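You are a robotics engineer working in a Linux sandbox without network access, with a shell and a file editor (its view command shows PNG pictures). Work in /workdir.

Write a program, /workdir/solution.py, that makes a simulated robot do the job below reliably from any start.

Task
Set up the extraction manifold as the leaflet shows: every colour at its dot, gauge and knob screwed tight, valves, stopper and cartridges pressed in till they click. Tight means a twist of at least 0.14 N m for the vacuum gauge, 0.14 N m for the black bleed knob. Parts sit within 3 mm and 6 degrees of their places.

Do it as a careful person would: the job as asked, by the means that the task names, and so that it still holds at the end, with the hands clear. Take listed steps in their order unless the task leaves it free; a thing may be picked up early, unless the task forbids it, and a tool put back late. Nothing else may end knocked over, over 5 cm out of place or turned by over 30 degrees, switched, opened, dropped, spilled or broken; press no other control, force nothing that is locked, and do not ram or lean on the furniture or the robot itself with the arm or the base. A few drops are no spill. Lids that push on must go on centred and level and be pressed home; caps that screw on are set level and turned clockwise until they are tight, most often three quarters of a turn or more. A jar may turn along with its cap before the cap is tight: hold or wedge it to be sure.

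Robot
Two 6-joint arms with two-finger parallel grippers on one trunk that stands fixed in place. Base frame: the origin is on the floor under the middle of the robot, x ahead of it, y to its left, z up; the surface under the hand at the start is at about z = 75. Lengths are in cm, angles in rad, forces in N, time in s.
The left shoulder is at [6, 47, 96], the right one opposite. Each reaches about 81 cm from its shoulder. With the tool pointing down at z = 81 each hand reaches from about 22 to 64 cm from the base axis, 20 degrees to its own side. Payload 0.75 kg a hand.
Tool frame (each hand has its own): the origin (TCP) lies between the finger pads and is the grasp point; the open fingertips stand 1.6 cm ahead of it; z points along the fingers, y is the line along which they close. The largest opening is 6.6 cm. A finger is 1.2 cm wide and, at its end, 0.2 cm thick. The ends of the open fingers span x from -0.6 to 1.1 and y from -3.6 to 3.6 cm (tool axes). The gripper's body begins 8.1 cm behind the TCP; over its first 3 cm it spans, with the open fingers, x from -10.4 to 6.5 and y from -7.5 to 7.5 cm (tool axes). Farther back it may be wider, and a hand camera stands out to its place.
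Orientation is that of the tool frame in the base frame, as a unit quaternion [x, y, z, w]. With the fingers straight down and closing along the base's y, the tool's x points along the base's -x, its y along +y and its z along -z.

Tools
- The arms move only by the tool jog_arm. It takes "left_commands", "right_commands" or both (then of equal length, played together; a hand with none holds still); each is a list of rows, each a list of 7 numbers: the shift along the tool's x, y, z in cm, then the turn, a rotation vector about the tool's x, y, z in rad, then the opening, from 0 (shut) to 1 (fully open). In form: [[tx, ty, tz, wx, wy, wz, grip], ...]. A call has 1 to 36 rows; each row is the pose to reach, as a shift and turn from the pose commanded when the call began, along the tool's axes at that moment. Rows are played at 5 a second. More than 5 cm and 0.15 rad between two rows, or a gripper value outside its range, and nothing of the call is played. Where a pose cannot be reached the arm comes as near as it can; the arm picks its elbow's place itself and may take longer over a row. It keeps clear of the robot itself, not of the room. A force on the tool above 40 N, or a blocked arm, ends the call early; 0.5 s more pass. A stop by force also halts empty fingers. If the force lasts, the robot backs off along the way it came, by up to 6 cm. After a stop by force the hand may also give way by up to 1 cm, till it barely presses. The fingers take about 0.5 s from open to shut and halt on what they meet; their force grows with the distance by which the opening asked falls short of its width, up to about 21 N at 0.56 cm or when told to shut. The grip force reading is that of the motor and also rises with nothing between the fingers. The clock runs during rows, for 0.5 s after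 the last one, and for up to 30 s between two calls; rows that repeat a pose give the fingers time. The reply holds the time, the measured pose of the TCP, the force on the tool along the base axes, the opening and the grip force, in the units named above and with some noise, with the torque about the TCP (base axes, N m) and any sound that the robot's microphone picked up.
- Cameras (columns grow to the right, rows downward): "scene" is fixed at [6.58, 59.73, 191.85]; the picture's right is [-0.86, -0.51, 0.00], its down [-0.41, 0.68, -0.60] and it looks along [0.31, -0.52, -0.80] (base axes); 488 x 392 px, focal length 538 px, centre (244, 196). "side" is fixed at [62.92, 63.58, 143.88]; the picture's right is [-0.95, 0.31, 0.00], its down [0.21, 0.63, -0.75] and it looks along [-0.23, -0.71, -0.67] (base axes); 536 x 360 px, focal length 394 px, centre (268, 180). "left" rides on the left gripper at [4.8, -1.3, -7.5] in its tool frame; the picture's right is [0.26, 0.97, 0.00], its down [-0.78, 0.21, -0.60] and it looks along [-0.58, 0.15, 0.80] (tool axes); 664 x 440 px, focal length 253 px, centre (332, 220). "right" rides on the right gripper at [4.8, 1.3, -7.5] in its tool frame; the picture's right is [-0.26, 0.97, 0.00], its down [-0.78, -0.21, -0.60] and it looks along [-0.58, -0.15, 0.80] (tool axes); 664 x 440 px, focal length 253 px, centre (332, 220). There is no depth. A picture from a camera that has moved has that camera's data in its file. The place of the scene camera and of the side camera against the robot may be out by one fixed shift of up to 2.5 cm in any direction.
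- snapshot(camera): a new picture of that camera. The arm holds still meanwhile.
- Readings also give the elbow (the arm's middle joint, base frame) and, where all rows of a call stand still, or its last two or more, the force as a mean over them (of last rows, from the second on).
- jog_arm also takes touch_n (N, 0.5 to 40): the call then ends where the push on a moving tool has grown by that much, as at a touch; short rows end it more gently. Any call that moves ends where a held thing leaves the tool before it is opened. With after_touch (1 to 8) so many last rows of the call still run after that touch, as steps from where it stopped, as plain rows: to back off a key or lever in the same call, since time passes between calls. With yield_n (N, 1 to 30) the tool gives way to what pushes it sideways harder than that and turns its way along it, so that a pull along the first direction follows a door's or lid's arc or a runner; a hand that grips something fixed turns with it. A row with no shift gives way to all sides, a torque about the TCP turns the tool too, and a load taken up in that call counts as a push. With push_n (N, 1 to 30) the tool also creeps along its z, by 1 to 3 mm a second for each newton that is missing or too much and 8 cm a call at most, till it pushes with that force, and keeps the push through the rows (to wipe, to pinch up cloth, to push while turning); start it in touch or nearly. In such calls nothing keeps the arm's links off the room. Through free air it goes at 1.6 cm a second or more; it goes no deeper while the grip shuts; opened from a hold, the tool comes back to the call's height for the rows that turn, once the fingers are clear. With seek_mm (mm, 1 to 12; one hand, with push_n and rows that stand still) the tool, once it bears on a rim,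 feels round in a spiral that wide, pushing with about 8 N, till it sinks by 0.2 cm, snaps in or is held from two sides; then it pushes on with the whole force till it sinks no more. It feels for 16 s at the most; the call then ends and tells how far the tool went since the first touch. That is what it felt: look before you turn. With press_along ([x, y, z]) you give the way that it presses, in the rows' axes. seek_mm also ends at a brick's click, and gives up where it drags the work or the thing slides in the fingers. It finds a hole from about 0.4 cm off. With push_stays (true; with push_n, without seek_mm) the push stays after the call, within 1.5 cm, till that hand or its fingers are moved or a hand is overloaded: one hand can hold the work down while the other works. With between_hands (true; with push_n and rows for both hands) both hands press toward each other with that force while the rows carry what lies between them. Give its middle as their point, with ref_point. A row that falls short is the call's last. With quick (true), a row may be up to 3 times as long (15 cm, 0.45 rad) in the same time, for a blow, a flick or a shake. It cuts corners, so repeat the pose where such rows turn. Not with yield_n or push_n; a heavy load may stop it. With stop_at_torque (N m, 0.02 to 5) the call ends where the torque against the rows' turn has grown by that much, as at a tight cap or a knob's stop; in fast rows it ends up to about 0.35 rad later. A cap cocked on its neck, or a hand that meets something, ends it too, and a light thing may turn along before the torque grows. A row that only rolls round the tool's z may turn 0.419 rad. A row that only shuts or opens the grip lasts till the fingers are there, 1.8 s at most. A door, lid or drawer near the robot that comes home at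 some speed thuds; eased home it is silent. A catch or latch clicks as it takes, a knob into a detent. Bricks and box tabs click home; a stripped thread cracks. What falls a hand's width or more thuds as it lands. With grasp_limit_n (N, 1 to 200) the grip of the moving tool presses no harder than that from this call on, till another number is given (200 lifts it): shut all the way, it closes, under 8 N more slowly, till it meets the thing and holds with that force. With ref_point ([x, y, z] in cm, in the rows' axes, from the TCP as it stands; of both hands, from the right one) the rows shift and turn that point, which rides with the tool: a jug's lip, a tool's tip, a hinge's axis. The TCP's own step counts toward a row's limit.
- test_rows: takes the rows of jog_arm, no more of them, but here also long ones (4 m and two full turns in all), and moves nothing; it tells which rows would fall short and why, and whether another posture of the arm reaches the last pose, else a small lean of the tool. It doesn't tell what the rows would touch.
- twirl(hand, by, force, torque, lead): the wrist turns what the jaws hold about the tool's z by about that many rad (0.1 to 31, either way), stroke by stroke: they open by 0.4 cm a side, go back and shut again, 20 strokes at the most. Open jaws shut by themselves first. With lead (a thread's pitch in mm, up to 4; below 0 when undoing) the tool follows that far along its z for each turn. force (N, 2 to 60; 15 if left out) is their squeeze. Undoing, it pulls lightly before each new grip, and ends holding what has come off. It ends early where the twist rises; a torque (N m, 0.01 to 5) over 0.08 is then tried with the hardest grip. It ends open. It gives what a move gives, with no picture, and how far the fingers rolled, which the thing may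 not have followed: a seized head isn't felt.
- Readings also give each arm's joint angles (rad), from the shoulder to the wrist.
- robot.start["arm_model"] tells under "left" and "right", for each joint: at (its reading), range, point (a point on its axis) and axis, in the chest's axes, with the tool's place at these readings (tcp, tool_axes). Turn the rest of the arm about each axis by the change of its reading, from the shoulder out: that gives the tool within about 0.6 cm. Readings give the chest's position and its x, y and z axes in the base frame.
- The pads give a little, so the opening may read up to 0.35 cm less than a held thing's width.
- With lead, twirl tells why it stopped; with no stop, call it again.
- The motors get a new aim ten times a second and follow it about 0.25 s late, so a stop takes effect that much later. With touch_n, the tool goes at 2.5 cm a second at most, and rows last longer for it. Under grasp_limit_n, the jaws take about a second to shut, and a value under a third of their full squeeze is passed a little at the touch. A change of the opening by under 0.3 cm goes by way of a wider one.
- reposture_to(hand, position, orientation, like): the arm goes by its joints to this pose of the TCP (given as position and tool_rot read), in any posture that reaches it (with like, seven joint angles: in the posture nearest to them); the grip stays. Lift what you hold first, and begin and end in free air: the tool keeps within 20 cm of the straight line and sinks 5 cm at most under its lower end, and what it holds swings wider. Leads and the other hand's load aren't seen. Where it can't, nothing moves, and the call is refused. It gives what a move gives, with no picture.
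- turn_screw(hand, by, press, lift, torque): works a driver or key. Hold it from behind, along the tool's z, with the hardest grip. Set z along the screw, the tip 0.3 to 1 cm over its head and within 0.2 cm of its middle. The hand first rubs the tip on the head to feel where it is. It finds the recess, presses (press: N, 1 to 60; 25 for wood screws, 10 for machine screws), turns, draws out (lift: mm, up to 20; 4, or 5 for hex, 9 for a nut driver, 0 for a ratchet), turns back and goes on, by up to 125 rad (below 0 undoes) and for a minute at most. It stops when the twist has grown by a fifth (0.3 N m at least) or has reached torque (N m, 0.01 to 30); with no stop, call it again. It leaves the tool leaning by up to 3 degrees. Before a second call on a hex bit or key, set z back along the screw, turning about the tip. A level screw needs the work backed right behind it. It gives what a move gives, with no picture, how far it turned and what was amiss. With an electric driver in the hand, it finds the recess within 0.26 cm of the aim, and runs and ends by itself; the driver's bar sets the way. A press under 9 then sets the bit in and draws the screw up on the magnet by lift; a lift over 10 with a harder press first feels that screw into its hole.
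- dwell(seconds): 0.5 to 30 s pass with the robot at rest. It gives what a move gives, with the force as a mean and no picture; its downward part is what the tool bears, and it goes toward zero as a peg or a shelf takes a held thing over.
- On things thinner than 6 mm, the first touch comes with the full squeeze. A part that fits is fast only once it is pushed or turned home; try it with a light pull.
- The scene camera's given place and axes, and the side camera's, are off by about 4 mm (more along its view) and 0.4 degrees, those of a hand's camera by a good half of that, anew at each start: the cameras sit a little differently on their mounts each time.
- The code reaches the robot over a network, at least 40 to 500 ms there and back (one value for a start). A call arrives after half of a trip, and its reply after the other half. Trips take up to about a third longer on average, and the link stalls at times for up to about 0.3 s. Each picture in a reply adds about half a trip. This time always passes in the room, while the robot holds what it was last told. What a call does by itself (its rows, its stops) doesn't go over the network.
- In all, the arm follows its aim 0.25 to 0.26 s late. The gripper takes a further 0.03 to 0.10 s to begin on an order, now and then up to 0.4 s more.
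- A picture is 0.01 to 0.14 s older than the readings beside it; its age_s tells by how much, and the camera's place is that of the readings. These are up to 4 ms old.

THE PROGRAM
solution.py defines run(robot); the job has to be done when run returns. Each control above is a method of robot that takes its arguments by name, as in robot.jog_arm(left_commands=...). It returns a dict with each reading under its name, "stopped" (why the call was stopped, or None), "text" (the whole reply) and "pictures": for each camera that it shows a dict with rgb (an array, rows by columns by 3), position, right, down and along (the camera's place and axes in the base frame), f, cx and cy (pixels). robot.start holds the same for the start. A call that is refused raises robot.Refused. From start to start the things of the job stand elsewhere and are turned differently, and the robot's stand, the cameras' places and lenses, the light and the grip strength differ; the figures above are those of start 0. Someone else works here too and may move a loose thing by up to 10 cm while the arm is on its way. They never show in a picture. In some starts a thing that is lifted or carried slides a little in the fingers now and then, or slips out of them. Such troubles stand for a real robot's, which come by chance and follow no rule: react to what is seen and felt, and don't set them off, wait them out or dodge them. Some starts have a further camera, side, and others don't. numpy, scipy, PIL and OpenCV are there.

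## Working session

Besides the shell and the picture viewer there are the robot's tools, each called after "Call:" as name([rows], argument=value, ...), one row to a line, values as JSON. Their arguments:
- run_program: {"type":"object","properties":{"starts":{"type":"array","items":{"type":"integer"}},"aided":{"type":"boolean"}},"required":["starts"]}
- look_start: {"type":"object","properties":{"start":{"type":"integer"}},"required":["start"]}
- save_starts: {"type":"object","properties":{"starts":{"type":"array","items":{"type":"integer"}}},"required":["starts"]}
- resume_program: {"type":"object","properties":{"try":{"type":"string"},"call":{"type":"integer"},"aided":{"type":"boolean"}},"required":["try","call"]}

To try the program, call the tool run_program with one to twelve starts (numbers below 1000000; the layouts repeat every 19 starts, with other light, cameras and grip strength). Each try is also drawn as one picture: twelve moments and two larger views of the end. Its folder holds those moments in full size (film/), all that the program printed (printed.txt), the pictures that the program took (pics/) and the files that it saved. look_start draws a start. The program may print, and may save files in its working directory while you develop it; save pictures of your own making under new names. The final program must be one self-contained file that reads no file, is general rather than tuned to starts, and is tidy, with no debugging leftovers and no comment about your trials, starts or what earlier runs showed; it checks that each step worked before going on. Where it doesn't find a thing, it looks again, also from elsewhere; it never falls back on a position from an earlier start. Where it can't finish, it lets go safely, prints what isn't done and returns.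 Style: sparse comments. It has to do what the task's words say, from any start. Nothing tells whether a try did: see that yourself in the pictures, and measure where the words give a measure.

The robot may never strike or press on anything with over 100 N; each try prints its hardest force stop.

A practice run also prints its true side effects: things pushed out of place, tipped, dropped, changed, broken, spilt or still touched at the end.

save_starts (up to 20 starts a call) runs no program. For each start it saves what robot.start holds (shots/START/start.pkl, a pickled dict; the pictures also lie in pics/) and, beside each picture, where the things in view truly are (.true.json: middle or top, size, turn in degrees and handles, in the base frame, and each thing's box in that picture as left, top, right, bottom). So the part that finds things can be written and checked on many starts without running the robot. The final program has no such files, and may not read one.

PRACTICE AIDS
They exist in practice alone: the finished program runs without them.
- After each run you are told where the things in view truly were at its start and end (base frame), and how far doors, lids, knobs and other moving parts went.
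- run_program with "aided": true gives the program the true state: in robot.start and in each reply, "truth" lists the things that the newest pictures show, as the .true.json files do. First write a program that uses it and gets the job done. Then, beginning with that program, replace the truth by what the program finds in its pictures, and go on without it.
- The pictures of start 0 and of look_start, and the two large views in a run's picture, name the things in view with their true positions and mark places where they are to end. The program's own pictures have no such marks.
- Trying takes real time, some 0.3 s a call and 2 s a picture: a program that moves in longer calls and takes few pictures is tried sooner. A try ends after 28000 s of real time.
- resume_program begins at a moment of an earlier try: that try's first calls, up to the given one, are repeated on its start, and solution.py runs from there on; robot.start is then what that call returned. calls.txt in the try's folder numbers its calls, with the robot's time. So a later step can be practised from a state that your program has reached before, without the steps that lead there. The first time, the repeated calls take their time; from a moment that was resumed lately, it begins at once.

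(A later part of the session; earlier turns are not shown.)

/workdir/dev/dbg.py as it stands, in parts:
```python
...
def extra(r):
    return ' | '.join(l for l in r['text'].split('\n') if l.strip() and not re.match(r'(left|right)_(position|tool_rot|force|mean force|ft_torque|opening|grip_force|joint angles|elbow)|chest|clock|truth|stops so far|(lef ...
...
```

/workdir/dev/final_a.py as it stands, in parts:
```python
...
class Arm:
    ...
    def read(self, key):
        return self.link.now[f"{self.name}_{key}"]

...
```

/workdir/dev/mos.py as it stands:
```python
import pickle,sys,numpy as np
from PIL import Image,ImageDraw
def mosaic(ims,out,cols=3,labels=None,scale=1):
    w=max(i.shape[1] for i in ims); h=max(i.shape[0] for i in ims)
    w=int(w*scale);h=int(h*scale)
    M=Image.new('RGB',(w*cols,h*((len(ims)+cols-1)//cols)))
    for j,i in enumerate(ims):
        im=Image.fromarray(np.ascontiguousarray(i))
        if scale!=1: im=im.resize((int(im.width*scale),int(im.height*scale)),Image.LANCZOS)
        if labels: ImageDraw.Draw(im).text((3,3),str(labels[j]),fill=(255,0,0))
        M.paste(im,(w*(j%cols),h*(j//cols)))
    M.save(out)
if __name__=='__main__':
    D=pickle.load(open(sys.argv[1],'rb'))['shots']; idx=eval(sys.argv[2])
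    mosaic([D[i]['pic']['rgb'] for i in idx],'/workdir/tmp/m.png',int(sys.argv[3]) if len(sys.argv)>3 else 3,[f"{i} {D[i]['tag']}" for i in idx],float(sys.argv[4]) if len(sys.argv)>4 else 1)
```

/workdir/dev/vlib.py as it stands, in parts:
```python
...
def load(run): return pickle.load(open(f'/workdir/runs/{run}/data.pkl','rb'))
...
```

```bash
cd /workdir/dev; sed -n '/## 2 screwing the knob/,/## 3/p' ../runs/043_start166/notes.txt | sed -E 's/ +/ /g' | cut -c1-190 | awk '/pick knob/{p=1} p' | head -50; grep -h "down \[.*\] [0-9]" ../runs/0[34]*/notes.txt | awk '$NF>3.2' | sed -E 's/ +/ /g' | tr '\n' ';'
```

```text
74/25 pick knob 0.0 0.0 -0.58 -1.15
77/26 look left ['sta+'] [50.01 20.56 -0.01]
77/26 locate knob 0.77 9 [-3.51 -0. 0.51] [ 0.01 -0. ]
79/27 look left ['sta+'] [50.02 20.55 -0.01]
79/27 locate knob 0.8 16 [-3.51 -0. 0.52] [ 0.01 -0. ]
80/27 at [ 0.07 -0.09 0.17]
81/27 close 2.8 2.66 20.1
83/28 look left []
83/28 in hand 0 0.84 15 [-0.01 -0.04 0.01 0. 0. 0. ]
85/28 resync [ 0.02 -0. 0.05 -0. -0. -0. ]
86/28 >> jog_arm stopped in row 9 (left hand): the held thing left the tool; the commanded pose is now the measured one
86/28 == checkpoint 86 dropped knob t=154.9
86/28 TROUBLE screwing the knob on the knob slipped out of the fingers 
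90/28 resync [-0.06 0.03 0.04 0. 0. 0. ]
92/29 look left ['cha+'] [26.88 11.86 1.68]
95/30 look right ['cha+'] [26.93 11.79 1.68]
95/30 locate knob 0.03 1 [-15.7 0. 7.86] [0. 0.]
98/31 look left ['sta+'] [50.03 20.56 -0.01]
100/32 look left ['sta+'] [50.03 20.56 -0.01]
100/32 locate knob 0.0 0 [-3.5 0. 0.5] [0. 0.]
100/32 TROUBLE screwing the knob on the knob is lost 
100/32 == checkpoint 100 screwing the knob on t=181.4
100/32 ## 3 screwing the gauge on
297/71 down [-0.13 0.05 -8.4 ] 3.92;310/73 down [-0.2 -0.01 -8.47] 3.97;281/66 down [-0.09 -0.06 -8.51] 3.98;263/61 down [-0.02 -0.13 -8.58] 3.94;279/66 down [-0.04 0.06 -8.59] 3.95;323/74 down [-0.14 -0.13 -8.62] 3.97;300/72 down [-0.15 -0.09 -8.69] 3.93;264/63 down [-0.23 -0.16 -8.74] 3.95;297/70 down [-0.07 0.02 -8.71] 3.94;265/64 down [-0.12 -0.04 -8.25] 3.97;290/68 down [-0.11 -0.06 -8.54] 3.95;267/63 down [ 0.02 -0.04 -8.62] 3.95;299/65 down [-0.01 -0.09 -8.49] 3.96;305/64 down [-0.15 -0.16 -8.71] 3.94;287/65 down [-0.01 -0.04 -8.6 ] 3.92;310/72 down [-0.4 0. -8.63] 3.95;311/67 down [-0.08 0.02 -8.45] 3.94;328/71 down [-0.21 -0.07 -8.42] 3.94;308/70 down [-0.07 -0.15 -8.67] 3.95;342/76 down [-0.07 0.12 -8.34] 3.94;321/67 down [-0.19 -0.01 -8.48] 3.98;281/61 down [-0.05 0.2 -8.45] 3.95;294/66 down [ 0.11 0. -8.53] 3.95;320/70 down [-0.09 0.04 -8.46] 3.94;374/90 down [-0.05 -0.01 -8.69] 3.95;501/140 down [-0.02 -0.01 -8.66] 3.95;575/171 down [-0.09 0.03 -8.91] 3.95;654/203 down [ 0.04 0.12 -9.44] 3.99;734/235 down [ 0.01 0.18 -9. ] 3.99;814/267 down [ 0.05 0.19 -9.07] 3.99;288/62 down [-0.25 0.04 -8.5 ] 3.94;323/70 down [-0.08 0.19 -8.49] 3.93;317/62 down [-0.13 -0.05 -8.51] 3.96;277/63 down [-0.16 0.07 -8.54] 3.94;295/65 down [ 0.02 -0.03 -8.47] 3.92;288/62 down [-0.04 0. -8.36] 3.94;291/65 down [-0.15 0.05 -8.53] 3.94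;325/92 down [-0.01 -0.13 -8.76] 3.98;418/131 down [-0.21 0.18 -8.85] 3.94;512/170 down [-0.14 0.15 -9.14] 3.96;606/209 down [-0.02 0.07 -9.09] 3.94;700/248 down [-0.05 0.12 -9.18] 3.94;791/287 down [-0.06 -0.01 -8.93] 3.96;881/326 down [-0.03 -0.06 -8.73] 3.98;299/67 down [ 0.25 0. -8.34] 3.93;
```

```bash
cd /workdir/dev; cat > t41.py <<'E'
from vlib import *
import glob
n=0
for f in sorted(glob.glob('/workdir/runs/0[234]*/notes.txt')):
    t=open(f).read()
    if 'finding the things' not in t or 'set' not in t: continue
    n+=1
    ev=re.findall(r'^(\d+)/(\d+) == checkpoint \d+ dropped (.*?) t=(\S+)',t,re.M)
    if not ev: continue
    run=f.split('/')[-2]
    try: R=load(run)
    except Exception: continue
    L=R['log']
    for c,s,name,tt in ev[:2]:
        c=int(c); l=L[c-1]; arm='left' if 'left_commands' in l['o'] else 'right'
        k=c-1
        while not (isinstance(L[k]['o'],dict) and 'grasp_limit_n' in L[k]['o']): k-=1
        print(run,c,s,name,'t since close %.1f'%(l['r']['clock']-L[k]['r']['clock']),'from',L[k]['r'][arm+'_position'],'at',l['r'][arm+'_position'],(l['r']['stopped'] or '')[:25],extra(l['r'])[-30:])
print(n)
E
python t41.py; python mos.py ../runs/043_start162/data.pkl "[66,67,68,69,70,78]" 3 1; cp ../tmp/m.png ../tmp/m1.png;  python mos.py ../runs/043_start171/data.pkl "[62,63,64,65,66,78]" 3 1
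```

```text
024_start2 283 70 rack t since close 6.9 from [54.41, -21.11, 81.53] at [26.71, -1.47, 92.93]  
025_start109 158 40 gauge t since close 3.0 from [52.4, 21.09, 78.45] at [53.24, 20.68, 82.18] stopped in row 1 (left ha d pose is now the measured one
029_start129 417 104 lid t since close 5.9 from [44.21, -14.75, 78.65] at [37.79, -2.88, 90.74] stopped in row 10 (right  d pose is now the measured one
029_start129 437 110 lid t since close 2.4 from [38.86, -3.63, 78.75] at [38.88, -3.58, 81.41] stopped in row 1 (right h d pose is now the measured one
029_start132 271 61 rack t since close 5.3 from [52.35, -17.31, 81.59] at [45.49, -8.89, 92.0] stopped in row 9 (right h d pose is now the measured one
029_start132 291 67 rack t since close 2.2 from [45.67, -9.14, 81.24] at [45.76, -8.97, 84.16] stopped in row 1 (right h d pose is now the measured one
029_start135 444 107 lid t since close 2.2 from [53.35, -23.46, 78.14] at [53.56, -23.41, 80.83] stopped in row 1 (right h d pose is now the measured one
035_start139 430 108 lid t since close 5.2 from [44.65, -4.57, 78.31] at [43.79, -4.48, 90.43] stopped in row 8 (right h d pose is now the measured one
038_start154 388 96 rack t since close 15.6 from [57.51, -26.64, 81.8] at [24.74, -1.38, 92.72] stopped in row 15 (right  d pose is now the measured one
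043_start162 315 67 rack t since close 16.4 from [42.94, -30.69, 81.69] at [26.37, -1.79, 96.69] stopped in row 14 (right  d pose is now the measured one
043_start162 441 117 rack t since close 4.6 from [25.66, -2.13, 83.17] at [25.69, -2.11, 94.74] stopped in row 4 (left ha d pose is now the measured one
043_start166 86 28 knob t since close 5.1 from [46.07, 20.64, 78.36] at [41.51, 8.99, 86.18] stopped in row 9 (left ha d pose is now the measured one
043_start166 241 60 rack t since close 17.9 from [50.02, -11.83, 81.52] at [25.92, -1.88, 91.12] stopped in row 22 (right  d pose is now the measured one
043_start171 191 45 gauge t since close 5.9 from [53.02, 20.42, 78.22] at [27.68, 28.58, 91.92] stopped in row 12 (left h d pose is now the measured one
043_start171 254 63 rack t since close 10.2 from [39.92, -15.9, 81.21] at [26.61, -1.53, 95.81] stopped in row 12 (right  d pose is now the measured one
87
```

View /workdir/tmp/m1.png

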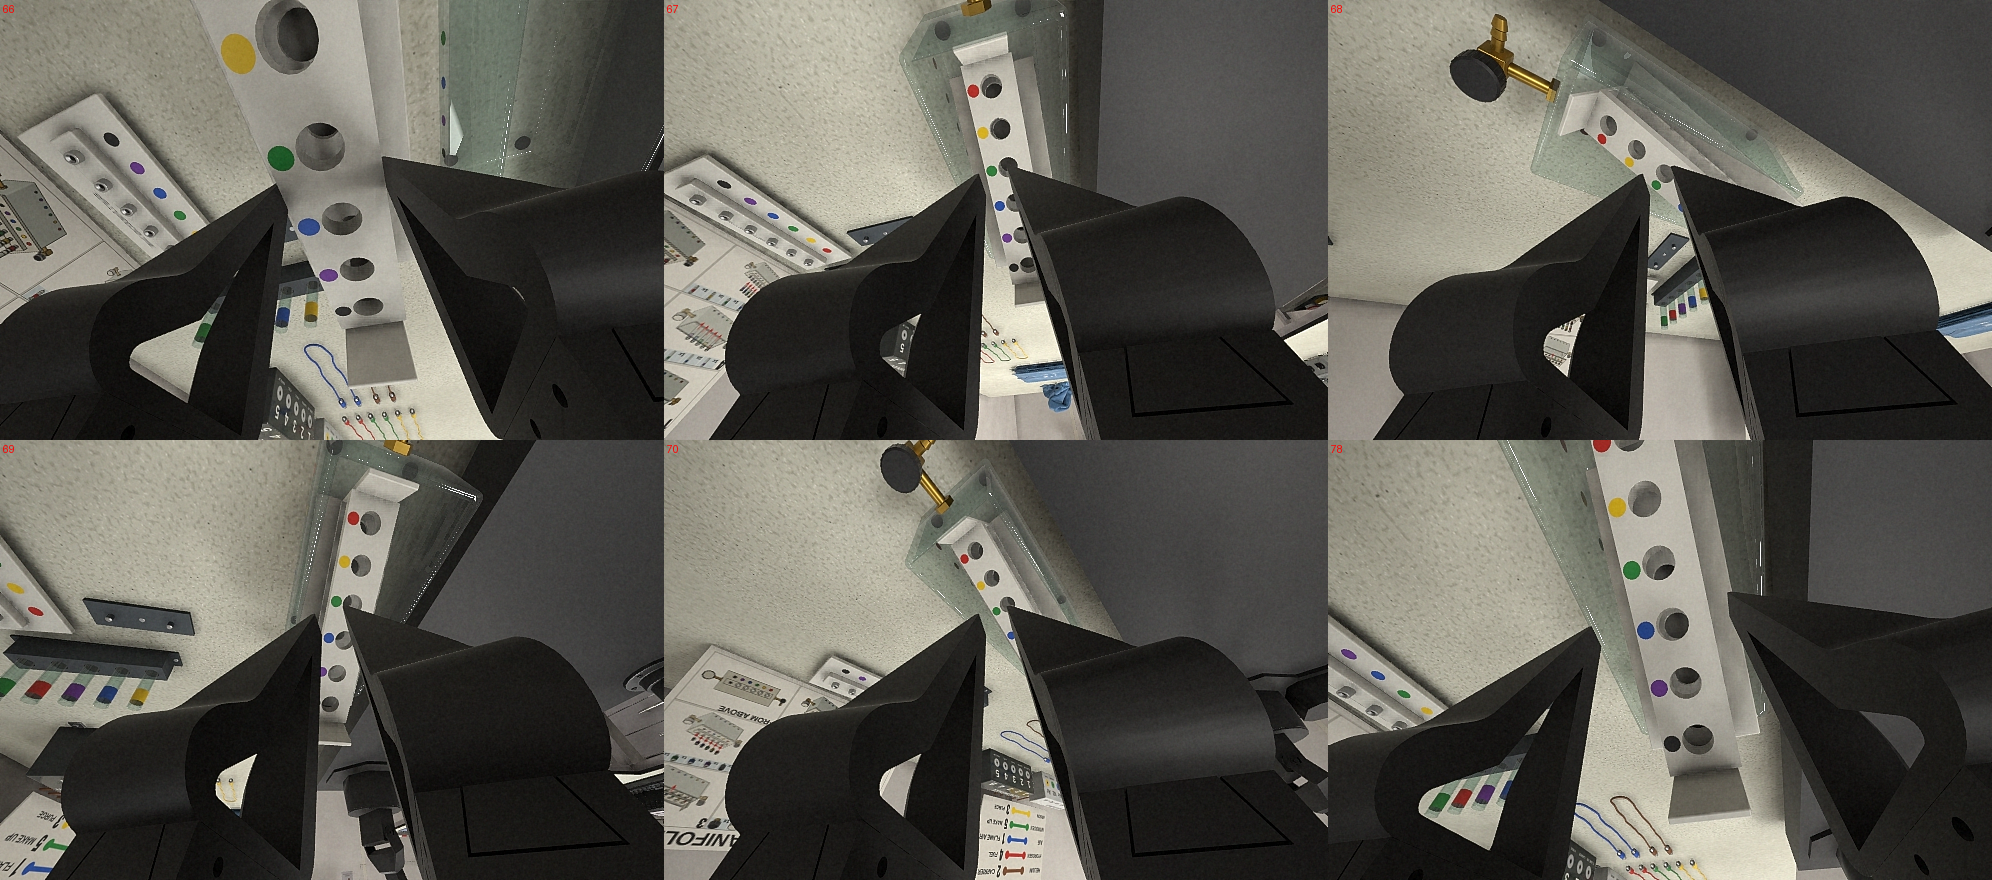

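```bash
cd /workdir/dev; wc -l p*.py; cat p6_job.py
```

```text
  354 p1_motion.py
  307 p2_vision.py
  131 p3_models.py
  239 p4_world.py
  140 p5_room.py
  810 p6_job.py
   10 p7_run.py
 1991 total


# ---------------------------------------------------------------- the job

SCREW_PLACE, FILL_PLACE = np.array([26.5, 12., np.pi / 2]), np.array([26.5, -2.5, np.pi / 2])
VIEWS = {"left": [(52, 17, 0.4), (55, 20, -1.4), (62, 4, -0.5), (40, -8, -1.)],
         "right": [(57, -38, -0.6), (57, -40, 1.4), (58, -18, 0.6), (40, -12, 1.)]}
SEARCH_VIEWS = [(0., 31), (0.7, 37), (-0.7, 27)]
# How the lid lies when one side of its plug rides on the chamber's rim.
ON_THE_RIM = [frame([0.6 * u, 0.6 * v, PLUG / 2], spin([v * PLUG / 9.4, -u * PLUG / 22, 0]))
              for u, v in ((1, 0), (-1, 0), (0, 1), (0, -1))]
SEAT_SPREAD = np.diag(np.square([0.4, 0.4, 0.15, 0.012, 0.012, 0.02]))


def view(target, facing, distance, tilt=0.55):
    """The tool pose from which the hand camera has the target in the free part of its picture."""
    T = tool([0, 0, 0], facing, tilt - 0.33)
    return shifted(T, target - distance * (np.sin(tilt) * flat(facing) - np.cos(tilt) * UP) - at(T, [4.8, 0, -7.5]))


def upright(T, hold, tip):
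    """The tool pose near T in which a held part stands upright with its lower end at `tip`."""
    axis = np.cross(T[:3, :3] @ hold[:3, 2], UP)
    R = spin(axis / np.sinc(np.arcsin(np.linalg.norm(axis)) / np.pi)) @ T[:3, :3]
    return frame(tip - R @ hold[:3, 3], R)


def holding(part, P, facing, lean):
    """The tool pose that has a part standing at P between its pads."""
    return pinch(at(P, [0, 0, part.grasp]), facing, lean, 0.05 if part.kind in PORTS else 0.27)


class Hands:
    """Looking, travelling, gripping and dragging."""

    def __init__(self, robot):
        self.link = Link(robot)
        self.left, self.right = self.arms = [Arm(self.link, name) for name in ("left", "right")]
        self.world = World(self.link, self.arms)
        self.drags, self.searches, self.shot, self.taken_at, self.taken_level = 0, 0, None, None, 0.

    def rest_pose(self, arm):
        side = np.sign(arm.shoulder[1])
        return tool([30, 42 * side, 104], -0.2 * side)

    def use(self, arm):
        for other in self.arms:
            if other is not arm and np.linalg.norm(other.pose[:3, 3] - self.rest_pose(other)[:3, 3]) > 4:
                self.travel(other, self.rest_pose(other))

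    def within_reach(self, arm, T):
        for _ in range(30):
            if arm.solve(T, 0., 0.5) is not None:
                return T
            T = shifted(T, -0.7 * flat(arm.bearing(at(T, [0, 0, -HAND]))))
        raise Trouble(f"the {arm.name} arm cannot get near {np.round(T[:3, 3], 1)}")

    def outline(self, arm):
        points = hand_points(min(arm.read("opening"), FULL_OPEN))
        return points if arm.load is None else np.vstack([points, at(arm.hold, shell(arm.load.blocks))])

    def clear(self, arm, T):
        """T, or a pose near it that is within reach and over all that stands there."""
        ground = Ground(self.world, 1.2)
        for _ in range(2):
            T = self.within_reach(arm, shifted(T, max(ground.depth(at(T, self.outline(arm))).max() + 1.5, 0) * UP))
        return T

    def travel(self, arm, T, step=4.):
        """Rises, crosses over all that stands in the way, and sinks to T."""
        if arm.unsure:
            self.go(arm, self.clear(arm, arm.pose))
            before = arm.pose  #D
            arm.reposture(arm.command)
            note('resync', nudge(before, arm.pose, before[:3, 3]))  #D
        start, end = arm.joints, arm.solve(T)
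        if end is None:
            raise Trouble(f"the {arm.name} arm cannot reach {np.round(T[:3, 3], 1)}")
        ground, points = Ground(self.world, 1.2), self.outline(arm)
        n = int(np.abs((end - start) * [55, 35, 35, 20, 20, 12]).max() / 2) + 2
        poses = [arm.skew(q) @ arm.forward(q) for q in np.linspace(start, end, n)]
        for _ in range(2):
            need = np.array([P[2, 3] + max(ground.depth(at(P, points)).max() + 1.5, 0) for P in poses])
            need = np.max([need, np.r_[need[1:], 0], np.r_[0, need[:-1]]], 0)
            need = np.minimum(np.maximum.accumulate(need), np.maximum.accumulate(need[::-1])[::-1])
            poses = [self.within_reach(arm, shifted(P, (z - P[2, 3]) * UP)) for P, z in zip(poses, need)]
        poses = poses[:-1:2] + poses[-1:]
        ends = [self.within_reach(arm, shifted(P, t * (Q[2, 3] - P[2, 3]) * UP))
                for P, Q in ((arm.pose, poses[0]), (T, poses[-1])) for t in (0.5, 0.75)]
        rising = ends[:2] if poses[0][2, 3] - arm.pose[2, 3] > 6 else []
        sinking = ends[:1:-1] if poses[-1][2, 3] - T[2, 3] > 6 else []
        self.go(arm, *rising, *poses, *sinking, T, step=step)

    def go(self, arm, *poses, step=3.):
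        self.check(arm, arm.move(*poses, step=step))

    def check(self, arm, stopped):
        load = arm.load
        if load is not None and (arm.read("opening") < 0.3 or "left the tool" in str(stopped)):
            arm.load = None
            if isinstance(load, Part):
                load.rest(None, arm.pose @ arm.hold)
            else:
                load.level = 0.
                self.world.put(load, arm.pose @ arm.hold, 2., 0.2)
            checkpoint(self, 'dropped ' + load.name)  #D
            raise Trouble(f"the {load.name} slipped out of the fingers")
        if stopped:
            raise Trouble(f"the {arm.name} arm was stopped: {stopped}")

    def look(self, arm, *things):
        """Takes a picture and updates the things from it. Returns those that it showed."""
        self.shot = self.world.snap(arm)
        seen = [thing for thing in things if self.world.sight(arm, self.shot, thing)]
        note('look', arm.name, [t.name[:3] + ('+' if t in seen else '-') for t in things], *[self.world.x[self.world.index[t]] for t in seen[:2]])  #D
        return seen

    def look_at(self, arm, target, facing, distance, *things):
        self.use(arm)
        self.travel(arm, self.clear(arm, view(np.array(target, float), facing, distance)), 4.5)
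        return self.look(arm, *things)

    def nearer_arm(self, point):
        return min(self.arms, key=lambda arm: np.linalg.norm(arm.shoulder[:2] - point[:2]))

    def find(self, thing):
        """Looks for a thing where it was, then from all round."""
        world, group = self.world, self.world.joined(thing)
        if thing.known:
            p = at(world.pose(thing), [0, 0, 3])
            arm = self.nearer_arm(p)
            for turn, distance in ((0, 34), (0.6, 40), (-0.6, 30)):
                if self.look_at(arm, p, arm.bearing(p) + turn, distance, *group):
                    return
        turn, distance = SEARCH_VIEWS[self.searches % len(SEARCH_VIEWS)]
        self.searches += 1
        for x, y in [(x, y) for y in (-15, -35, 8, 28) for x in (40, 63)]:
            arm = self.nearer_arm(np.array([x, y]))
            if self.look_at(arm, [x, y, world.bench + 2], arm.bearing([x, y]) * 0.6 + turn, distance, *group):
                return
        raise Trouble(f"the {thing.name} is not to be seen")

    def survey(self):
        world = self.world
        for arm in self.arms:
            arm.reposture(arm.solve(self.rest_pose(arm)))
        for arm in self.arms:
            for x, y, facing in VIEWS[arm.name]:
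                self.look_at(arm, [x, y, world.bench + 2], facing, 38, *world.things)
        for thing in world.things:
            if not thing.known:
                self.find(thing)
        for arm, holder in ((self.right, world.valves), (self.left, world.tubes)):
            self.use(arm)
            p = at(world.pose(holder), [0, 0, 24]) - [8, 0, 0]
            for turn in (-2., -0.7, 0.7, 2.):
                self.travel(arm, self.within_reach(arm, tool(p, arm.bearing(p) + turn)))
                self.look(arm, *(thing for thing in world.things if not thing.loose))
            note('mount', arm.errors[21:24], np.sqrt(np.diag(world.P))[world.index[arm][21:24]])  #D

    def close_in(self, arm, thing, aim, heights, part=None):
        """Comes down on the pose that `aim` gives, looking at the thing from a far and a near height."""
        first, bias = aim(), np.zeros(3)
        far, near = -heights[0] * first[:3, 2], heights[1] * unit(UP - first[:3, 2])

        def seen_from(move, offset):
            move(arm, self.within_reach(arm, shifted(aim(), offset)))
            seen = self.look(arm, thing)
            if part is not None:
                self.world.locate(arm, self.shot, part)
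            if gap(first, aim()) > 2.5:
                raise Trouble(f"the {thing.name} has moved")
            return seen

        if not (seen_from(self.travel, far) and seen_from(self.go, near)):
            self.find(thing)
            self.use(arm)
            seen_from(self.travel, far)
            seen_from(self.go, near)
        for _ in range(3):
            self.go(arm, shifted(aim(), bias), step=1.5)
            off = (arm.pose - aim())[:3, 3]
            note('at', off)  #D
            if np.linalg.norm(off * [1, 1, 0.7]) < 0.4:
                return
            bias -= 0.7 * off * (off[2] < 0.4)
            seen_from(self.go, near)
        self.go(arm, shifted(aim(), bias), step=1.5)

    def close(self, arm, width):
        before, opening = arm.read("opening"), arm.jaws(width + 0.25, 0)
        arm.unsure = True
        note('close', width, opening, arm.read('grip_force'))  #D
        if not width - 0.55 < opening < width + 0.3:
            arm.jaws(before)
            raise Trouble(f"the {arm.name} fingers closed to {opening} cm instead of {width}")

    def take_hold(self, thing, grip):
        arm = grip.arm
        self.use(arm)
        arm.jaws(grip.opening)
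        self.close_in(arm, thing, lambda: self.world.pose(thing) @ grip.T, (9, 3.5))
        self.close(arm, grip.width)

    def drag(self, thing, grips, wish, shortfall, enough):
        world = self.world
        for _ in range(8):
            if shortfall(world.x[world.index[thing]]) <= enough:
                return
            self.drags += 1
            grip, way = plan_drag(world, thing, grips, wish, shortfall, self.drags)
            note('drag', thing.name, grip.arm.name, grip.T[:3, 3], grip.facing, grip.lean, grip.motion, way[0], way[-1], plan_drag.best[0], len(plan_drag.best[3]))  #D
            arm, first = grip.arm, world.pose(thing)
            self.take_hold(thing, grip)
            error = world.pose(thing)[:3, 3] - first[:3, 3]
            poses = [frame([x, y, world.bench + 0.1] + error * (1 - k / len(way)), rot_z(yaw))
                     for k, (x, y, yaw) in enumerate(way)]
            try:
                self.go(arm, *[T @ grip.T for T in poses], step=1.2)
            finally:
                arm.relax()
                note('dragged', arm.pose[:3, 3] - (poses[-1] @ grip.T)[:3, 3], arm.read('opening'))  #D
                world.put(thing, arm.pose @ inv(grip.T), 0.7, 0.06)
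                arm.jaws(grip.opening)
            self.travel(arm, self.within_reach(arm, shifted(arm.pose, 9 * UP)))
            if not self.look(arm, thing):
                self.find(thing)
        raise Trouble(f"the {thing.name} does not follow the hand")

    def best_hold(self, arm, part, P, lean, rise, ground):
        """The cost and facing of the best way to hold a part that stands at P."""
        points, out = hand_points(part.width + 0.9), []
        for facing in arm.bearing(P[:3, 3]) + np.linspace(-1.5, 1.5, 31):
            T = holding(part, P, facing, lean)
            wrist = at(T, [0, 0, -HAND]) - arm.shoulder
            far, roll = np.linalg.norm(wrist + rise * UP), abs(wrap(facing - heading(wrist)))
            touching = [np.sqrt((g.depth(at(T, points)) > -0.1).sum()) for g in ground]
            beyond = far > WRIST_REACH or (lean > 0 and roll > 1.2)
            out.append((1e3 * beyond + roll + 10 * touching[0] + touching[1], facing))
        return min(out)

    def pick(self, arm, part, goal, headroom):
        """Grips a part and draws it out of its holder. Returns a tool pose that would hold it at the goal."""
        world = self.world
        self.use(arm)
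        rise = 0 if part.home is world.lid else part.home.mouth - part.home.seat + 0.9
        ground, options = [Ground(world, margin, part) for margin in (0.2, 0.7)], []
        for lean in np.arange(0, 0.75, 0.07):
            taking, here = self.best_hold(arm, part, world.where(part), lean, rise, ground)
            setting, there = self.best_hold(arm, part, goal, lean, headroom, ground)
            options.append((taking + setting + 8 * lean, lean, here, there))
        cost, lean, here, there = min(options)
        note('pick', part.name, round(cost, 1), lean, round(here, 2), round(there, 2))  #D
        if cost > 1e3:
            raise Trouble(f"the {part.name} is out of reach")
        arm.jaws(part.width + 1.3)
        self.close_in(arm, part.home, lambda: holding(part, world.where(part), here, lean), (10, 3.2), part)
        self.close(arm, part.width)
        part.rest(None, world.where(part))
        self.lift(arm, part, part.place, rise)
        return holding(part, goal, there, lean)

    def lift(self, arm, load, P, rise):
        hold = inv(arm.pose) @ P
        aside = at(hold, [0, 0, load.grasp])[1]
        arm.load, arm.hold, self.taken_at = load, shifted(hold, [0, -aside, 0]), arm.pose
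        if rise:
            self.rise(arm, rise)
        self.review(arm)

    def review(self, arm, *things):
        """Looks at how the load sits in the fingers."""
        self.look(arm, *things)
        self.world.in_hand(arm, self.shot)

    def part_aim(self, arm, thing, mouth, T):
        return lambda height: upright(T, arm.hold, at(self.world.pose(thing), mouth) + height * UP)

    def thing_aim(self, arm, level):
        return lambda height: self.world.pose(self.world.chamber) @ frame((level + height) * UP) @ inv(arm.hold)

    def offset(self, arm, aim):
        """How far the lower end of the load is from the mouth that it is aimed at."""
        return (arm.pose @ arm.hold)[:3, 3] - (aim(0) @ arm.hold)[:3, 3]

    def bring(self, arm, thing, aim, heights):
        """Carries the load over its place and lowers it, looking from each height but the last."""
        if np.linalg.norm(self.offset(arm, aim)[:2]) > 1.5:
            self.travel(arm, self.within_reach(arm, aim(heights[0])))
        else:
            self.go(arm, self.within_reach(arm, aim(heights[0])), step=1.)
        for k, height in enumerate(heights[1:]):
            before = aim(0)
            self.review(arm, thing)
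            if thing.astray:
                self.find(thing)
                self.use(arm)
            if gap(before, aim(0)) > 0.8 or gap(arm.pose, aim(heights[k])) > 4:
                self.travel(arm, self.within_reach(arm, aim(heights[k])), 1.5)
                self.review(arm, thing)
            self.go(arm, self.within_reach(arm, aim(height)), step=0.7)
        note('miss', self.offset(arm, aim), unspin((arm.pose @ inv(aim(0)))[:3, :3]))  #D
< truncated lines 312-520 >
...ght."""
        arm.jaws(0)
        twists = []
        while arm.command[5] < ROLL_LIMIT:
            self.check(arm, arm.roll(arm.command[5] + 0.02))
            twists.append(arm.twist)
            at_end = len(twists) > 1 and twists[-1] > 0.42 and sum(twists[-2:]) > 0.75
            if at_end or (len(twists) >= 30 and np.mean(twists[-30:]) > 0.21):
                note('tighten', arm.read('grip_force'), np.array(twists))  #D
                return True
            if len(twists) > 8 and np.mean(twists[-6:]) < 0.1:
                break
        note('not tight', np.array(twists))  #D
        return False

    def fetch(self, thing, drags, lifts):
        """Drags the rack or the lid until a hand can lift it and set it on the chamber, and lifts it."""
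        world = self.world
        self.find(world.chamber)
        if not thing.level:
            self.move_chamber(FILL_PLACE)
        self.find(thing)
        goal = world.x[world.index[world.chamber]]
        lifts = [g for g in lifts if g.strain(goal, world.bench + RIM + 1)[0] == 0]
        if not lifts:
            raise Trouble("the chamber is out of reach")

        def shortfalls(states):
            ground, level = Ground(world, 1., thing), world.bench + thing.level - 0.1
            return np.array([g.strain(states, world.bench + 7)[0] +
                             np.sqrt((ground.depth(carried(states, g.points, level)) > 0).sum(-1)) for g in lifts])

        if not thing.level:
            self.drag(thing, drags, goal + [17, 0, 0], lambda states: shortfalls(states).min(0), 0.8)
        state = world.x[world.index[thing]]
        awkward = [g.strain(state, world.bench)[1] + 2 * g.strain(goal, world.bench + RIM)[1] for g in lifts]
        grip = lifts[np.argmin(10 * shortfalls(state) + awkward)]
        note('lift', thing.name, grip.arm.name, grip.facing, shortfalls(state), np.array(awkward))  #D
        arm, p = grip.arm, at(world.pose(world.chamber), [0, 0, 6])
        self.look_at(arm, p, arm.bearing(p), 28, world.chamber)
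        self.take_hold(thing, grip)
        thing.known, self.taken_level = False, thing.level
        P, thing.tilt = world.pose(thing), np.eye(4)
        self.lift(arm, thing, P, 2.5)
        checkpoint(self, thing.name + ' held')  #D
        for aside in (11, 15, 8):
            self.travel(arm, self.clear(arm, shifted(self.thing_aim(arm, RIM)(1.5), [aside, 0, 0])))
            if self.look(arm, *world.joined(world.chamber)):
                break
        return arm

    def check_seat(self, thing):
        """Whether the rack or the lid lies level and at its full depth. Notes its tilt where it does not."""
        world = self.world
        p = at(world.pose(world.chamber), [0, 0, thing.level + 3])
        arm, corners = self.nearer_arm(p), [[x, y, 0] for x in (-9, 9) for y in (-4, 4)]
        tall = sum(part.kind == "cartridge" for part in thing.parts) > 2
        starts, heights = [np.eye(4)] + ON_THE_RIM * tall, []
        for turn in (0.4, -0.4, 0.9):
            self.look_at(arm, p, arm.bearing(p) + turn, 28, world.chamber)
            thing.tilt = np.eye(4)
            T, C, others = world.pose(thing), arm.camera(self.shot.T), world.scenery(thing)
            fit = best_fit(Fit(self.shot, C, thing.solids, T @ S, SEAT_SPREAD, at(T, [0, 0, 2]), others) for S in starts)
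            raised = at(fit.T, corners)[:, 2] - world.bench - thing.level
            note('seat', thing.name, round(fit.share, 2), round(fit.count), raised, fit.T[:2, 3] - world.pose(world.chamber)[:2, 3])  #D
            if fit.share > 0.55 and fit.count > 30:
                world.put(thing, fit.T, 0.2, 0.02)
                heights.append(raised.max())
                if np.mean(heights) < 0.35:
                    self.look(arm, thing)
                    thing.doubtful = False
                    return True
                thing.tilt = inv(world.pose(thing)) @ fit.T
        return False

    def settled(self, thing, level):
        """Whether the rack or the lid, last let go over the chamber, has come to lie in its place."""
        world = self.world
        if np.linalg.norm((world.pose(thing) - world.pose(world.chamber))[:2, 3]) > 3:
            return False
        thing.level, thing.tilt = level, np.eye(4)
        world.put(thing, world.pose(world.chamber), 0.2, 0.02)
        for _ in range(2):
            if self.check_seat(thing):
                return True
            self.find(thing)
        return False

    def dip(self, arm, aim):
        """Starts the rack in with one corner first, and levels it along the walls."""
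        world = self.world
        side = np.sign(at(inv(world.pose(world.chamber)), arm.shoulder)) * [1, 1, 0]
        corner = side * [10.5, 4.1, 0]

        def pose(roll, pitch, inward, depth):
            T = frame(corner - inward * side + (RIM - depth) * UP, spin([-side[1] * roll, side[0] * pitch, 0]))
            return world.pose(world.chamber) @ T @ frame(-corner) @ inv(arm.hold)

        for _ in range(3):
            self.travel(arm, self.within_reach(arm, aim(3.5)), 2.)
            self.review(arm)
            self.go(arm, pose(0.22, 0.08, 0.45, -0.9), pose(0.22, 0.08, 0.45, 0.85), pose(0.22, 0.08, -0.3, 0.9),
                    pose(0.22, 0, -0.3, 1.), pose(0.1, 0, -0.3, 1.1), pose(0, 0, -0.1, 1.3), aim(-1.5), step=0.4)
            self.review(arm)
            note('dipped', self.offset(arm, aim), (arm.pose @ arm.hold)[:2, 2], arm.read('opening'))  #D
            if at(arm.pose @ arm.hold, shell(world.rack.body[:1]))[:, 2].max() < world.bench + RIM - 0.4:
                return
        raise Trouble("the rack does not go in")

    def set_rack(self):
        world, rack, chamber = self.world, self.world.rack, self.world.chamber
        drags = [Grip(arm, [end * 10.1, 0, 7.3], side * np.pi / 2, lean, 0.4, 2.4)
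                 for arm, end, side, lean in itertools.product(self.arms, (1, -1), (1, -1), (0, 0.3, 0.55))]
        lifts = [Grip(arm, [0, 0, RACK_TOP + 0.2], facing, 0, 3.9, 5.4) for arm in self.arms for facing in (0, np.pi)]
        if self.settled(rack, FLOOR):
            return
        arm = self.fetch(rack, drags, lifts)
        aim = self.thing_aim(arm, RIM)
        self.dip(arm, aim)
        # Any deeper, and the backs of the fingers wedge between the walls.
        self.go(arm, aim(FLOOR - RIM + 1.4), step=1.)
        note('down', self.offset(arm, aim), arm.read('opening'))  #D
        if self.offset(arm, aim)[2] > FLOOR - RIM + 2.6:
            raise Trouble("the rack sticks in the chamber")
        self.let_go(arm, 4.35)
        note('open', arm.read('opening'))  #D
        world.put(rack, world.pose(chamber))
        self.rise(arm, 8)
        if not self.settled(rack, FLOOR):
            raise Trouble("the rack is not seated")

    def set_tube(self, colour):
        world, arm, rack = self.world, self.left, self.world.rack
        if not rack.level:
            raise Impasse("the rack is not in the chamber")
        part, seat = world.parts[f"{colour} tube"], frame([DOTS[colour], 0, TUBE_SEAT])
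        self.recover(part, rack, seat[:3, 3])
        T = self.pick(arm, part, world.pose(rack) @ seat, RIM - FLOOR + 0.5)
        aim = self.part_aim(arm, rack, [DOTS[colour], 0, RACK_TOP], T)
        self.enter(arm, rack, aim, 5.5, 1.5)
        self.go(arm, aim(TUBE_SEAT + 0.1 - RACK_TOP), step=0.8)
        note('down', self.offset(arm, aim))  #D
        self.let_go(arm, part.width + 0.9)
        part.rest(rack, seat)
        self.rise(arm, 5)
        if self.inspect(arm, part)[2] > 0.5:
            raise Trouble(f"the {part.name} stands too high")

    def set_lid(self):
        world, lid, chamber = self.world, self.world.lid, self.world.chamber
        drags = [Grip(arm, [end * 8, 0, SOCKET_TOP + 0.15], facing, lean, 1.22, 2.2) for arm, end, facing, lean in
                 itertools.product(self.arms, (1, -1), np.arange(12) * np.pi / 6, (0, 0.3, 0.55, 0.78))]
        lifts = [Grip(arm, [0, 0, 2.55], facing, 0, 2.9, 4.6) for arm in self.arms for facing in (0, np.pi)]
        if len(world.rack.parts) < len(COLOURS):
            raise Impasse("not all the tubes are in the chamber")
        if self.settled(lid, RIM - PLUG):
            return
        arm = self.fetch(lid, drags, lifts)
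        aim = self.thing_aim(arm, RIM)
        self.enter(arm, chamber, aim, 2.5, PLUG + 0.15)
        self.check(arm, arm.lean_on(6))
        note('down', self.offset(arm, aim), arm.read('opening'))  #D
        self.let_go(arm, 4.6)
        world.put(lid, world.pose(chamber))
        self.rise(arm, 5)
        if not self.settled(lid, RIM - PLUG):
            raise Trouble("the lid is not seated")

    def reseat_lid(self):
        """Slides a lid that has come to ride on the rim downhill, by its stopper or a valve, until it drops in."""
        world, lid = self.world, self.world.lid
        if not lid.parts:
            return self.set_lid()
        for _ in range(4):
            if self.check_seat(lid):
                return
            self.find(lid)
            if lid.tilt[2, 2] < 1:
                part = min(lid.parts, key=lambda part: part.length)
                arm, seat = self.nearer_arm(world.where(part)[:3, 3]), part.place
                downhill = flat(heading(world.pose(lid)[:2, 2]))
                self.pick(arm, part, world.where(part), 0)
                try:
                    T = shifted(arm.pose, (world.bench + lid.level + seat[2, 3] - (arm.pose @ arm.hold)[2, 3]) * UP)
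                    self.check(arm, arm.press(arm.pose, 2, [shifted(T, 0.9 * downhill)], 0.2))
                    arm.relax()
                    self.check(arm, arm.lean_on(8, 0.1))
                finally:
                    self.let_go(arm, part.width + 1.1)
                    part.rest(lid, seat)
                self.rise(arm, 4)
                lid.tilt = np.eye(4)
                world.put(lid, shifted(world.pose(lid), 0.5 * downhill), 0.5, 0.03)
        raise Impasse("the lid is not seated")

    def click_in(self, arm, aim):
        """Presses harder and harder, short of what would make the part slide in the fingers."""
        clicks = self.link.clicks
        self.go(arm, aim(min(self.offset(arm, aim)[2], -0.5)), step=0.3)
        note('entered', self.offset(arm, aim))  #D
        for force, sink in ((5, 0.2), (2.5, 0.1), (3, 0), (3, 0)):
            if self.link.clicks == clicks and np.linalg.norm(self.offset(arm, aim)[:2]) < 0.35:
                self.check(arm, arm.lean_on(force, sink))

    def popped(self):
        return self.link.clicks < sum(part.clicked for part in self.world.parts.values())

    def plug(self, part):
        world, arm, lid = self.world, self.right, self.world.lid
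        name, mouth = part.name, np.array([DOTS[part.colour or "black"], 0, SOCKET_TOP])
        if not lid.level:
            raise Impasse("the lid is not on the chamber")
        if lid.doubtful:
            self.reseat_lid()
        if part.kind == "cartridge":
            valve = world.parts[f"{part.colour} valve"]
            if valve.home is not lid:
                raise Impasse(f"the {valve.name} is missing")
            mouth[2] += valve.length - TIP
        self.recover(part, lid, mouth - TIP * UP)
        inside, clicks = part.home is lid, self.link.clicks
        aim = self.part_aim(arm, lid, mouth, self.pick(arm, part, world.pose(lid) @ frame(mouth), 3))
        # A part that has gone in is never drawn out again, since the lid would come up with it.
        for first in (4, 2.5, 2.5, 2.5, 2.5):
            if not inside:
                self.bring(arm, lid, aim, (first, 1.3, 0.3))
                if np.linalg.norm(self.offset(arm, aim)[:2]) > 0.2:
                    continue
            if not part.clicked or self.popped():
                self.click_in(arm, aim)
                arm.relax()
            part.clicked |= self.link.clicks > clicks
            note('clicked' if part.clicked else 'no click', self.offset(arm, aim))  #D
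            if part.clicked:
                inside = True
                break
            self.review(arm, lid)
            inside = inside or self.offset(arm, aim)[2] < -0.15
        if not inside:
            raise Trouble(f"the {name} does not go in")
        for _ in range(2):
            straight = aim(self.offset(arm, aim)[2])
            if np.linalg.norm((arm.pose - straight)[:2, 3]) > 0.13:
                self.go(arm, straight)
                note('straightened', self.offset(arm, aim))  #D
        self.leave(arm, part, lid, frame(mouth - TIP * UP))
        off = self.inspect(arm, part)
        if not part.clicked:
            raise Trouble(f"the {name} has not clicked")
        if np.linalg.norm(off[:2]) > 0.22:
            raise Trouble(f"the {name} leans")
        part.place = frame(mouth - TIP * UP)

    def look_over(self):
        """Makes sure that the last parts have left the lid and the earlier ones as they were."""
        arm, lid = self.right, self.world.lid
        if not lid.level:
            raise Impasse("the lid is not on the chamber")
        self.reseat_lid()
        self.use(arm)
        for part in [part for part in lid.parts if part.kind != "valve"]:
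            if self.popped() or (part.kind == "cartridge" and np.linalg.norm(self.inspect(arm, part)[:2]) > 0.27):
                self.plug(part)
        if self.popped():
            raise Trouble("a part has come loose")

    def far_first(self, arm, colours):
        T = self.world.pose(self.world.chamber)
        return sorted(colours, key=lambda colour: -np.linalg.norm(at(T, [DOTS[colour], 0, 0]) - arm.shoulder))

    def steps(self):
        parts = self.world.parts
        yield "finding the knob", self.find_knob
        for name in PORTS:
            yield f"screwing the {name} on", self.screw, name
        yield "setting the rack in", self.set_rack
        for colour in self.far_first(self.left, COLOURS):
            yield f"setting the {colour} tube in", self.set_tube, colour
        yield "setting the lid on", self.set_lid
        names = ["stopper" if colour == "black" else f"{colour} valve" for colour in self.far_first(self.right, DOTS)]
        for name in names + [f"{colour} cartridge" for colour in self.far_first(self.right, COLOURS)]:
            yield f"pressing the {name} in", self.plug, parts[name]
        yield "checking the manifold", self.look_over

    def attempt(self, title, step, *arguments):
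        for _ in range(8):
            try:
                step(*arguments)
                return True
            except Exception as trouble:
                print(f"{title}: {trouble}")
                note('TROUBLE', title, trouble, '' if isinstance(trouble, Trouble) else traceback.format_exc())  #D
                self.clear_hands()
                if isinstance(trouble, Impasse):
                    break
        return False

    def withdraw(self):
        for arm in self.arms:
            self.travel(arm, self.rest_pose(arm))
```

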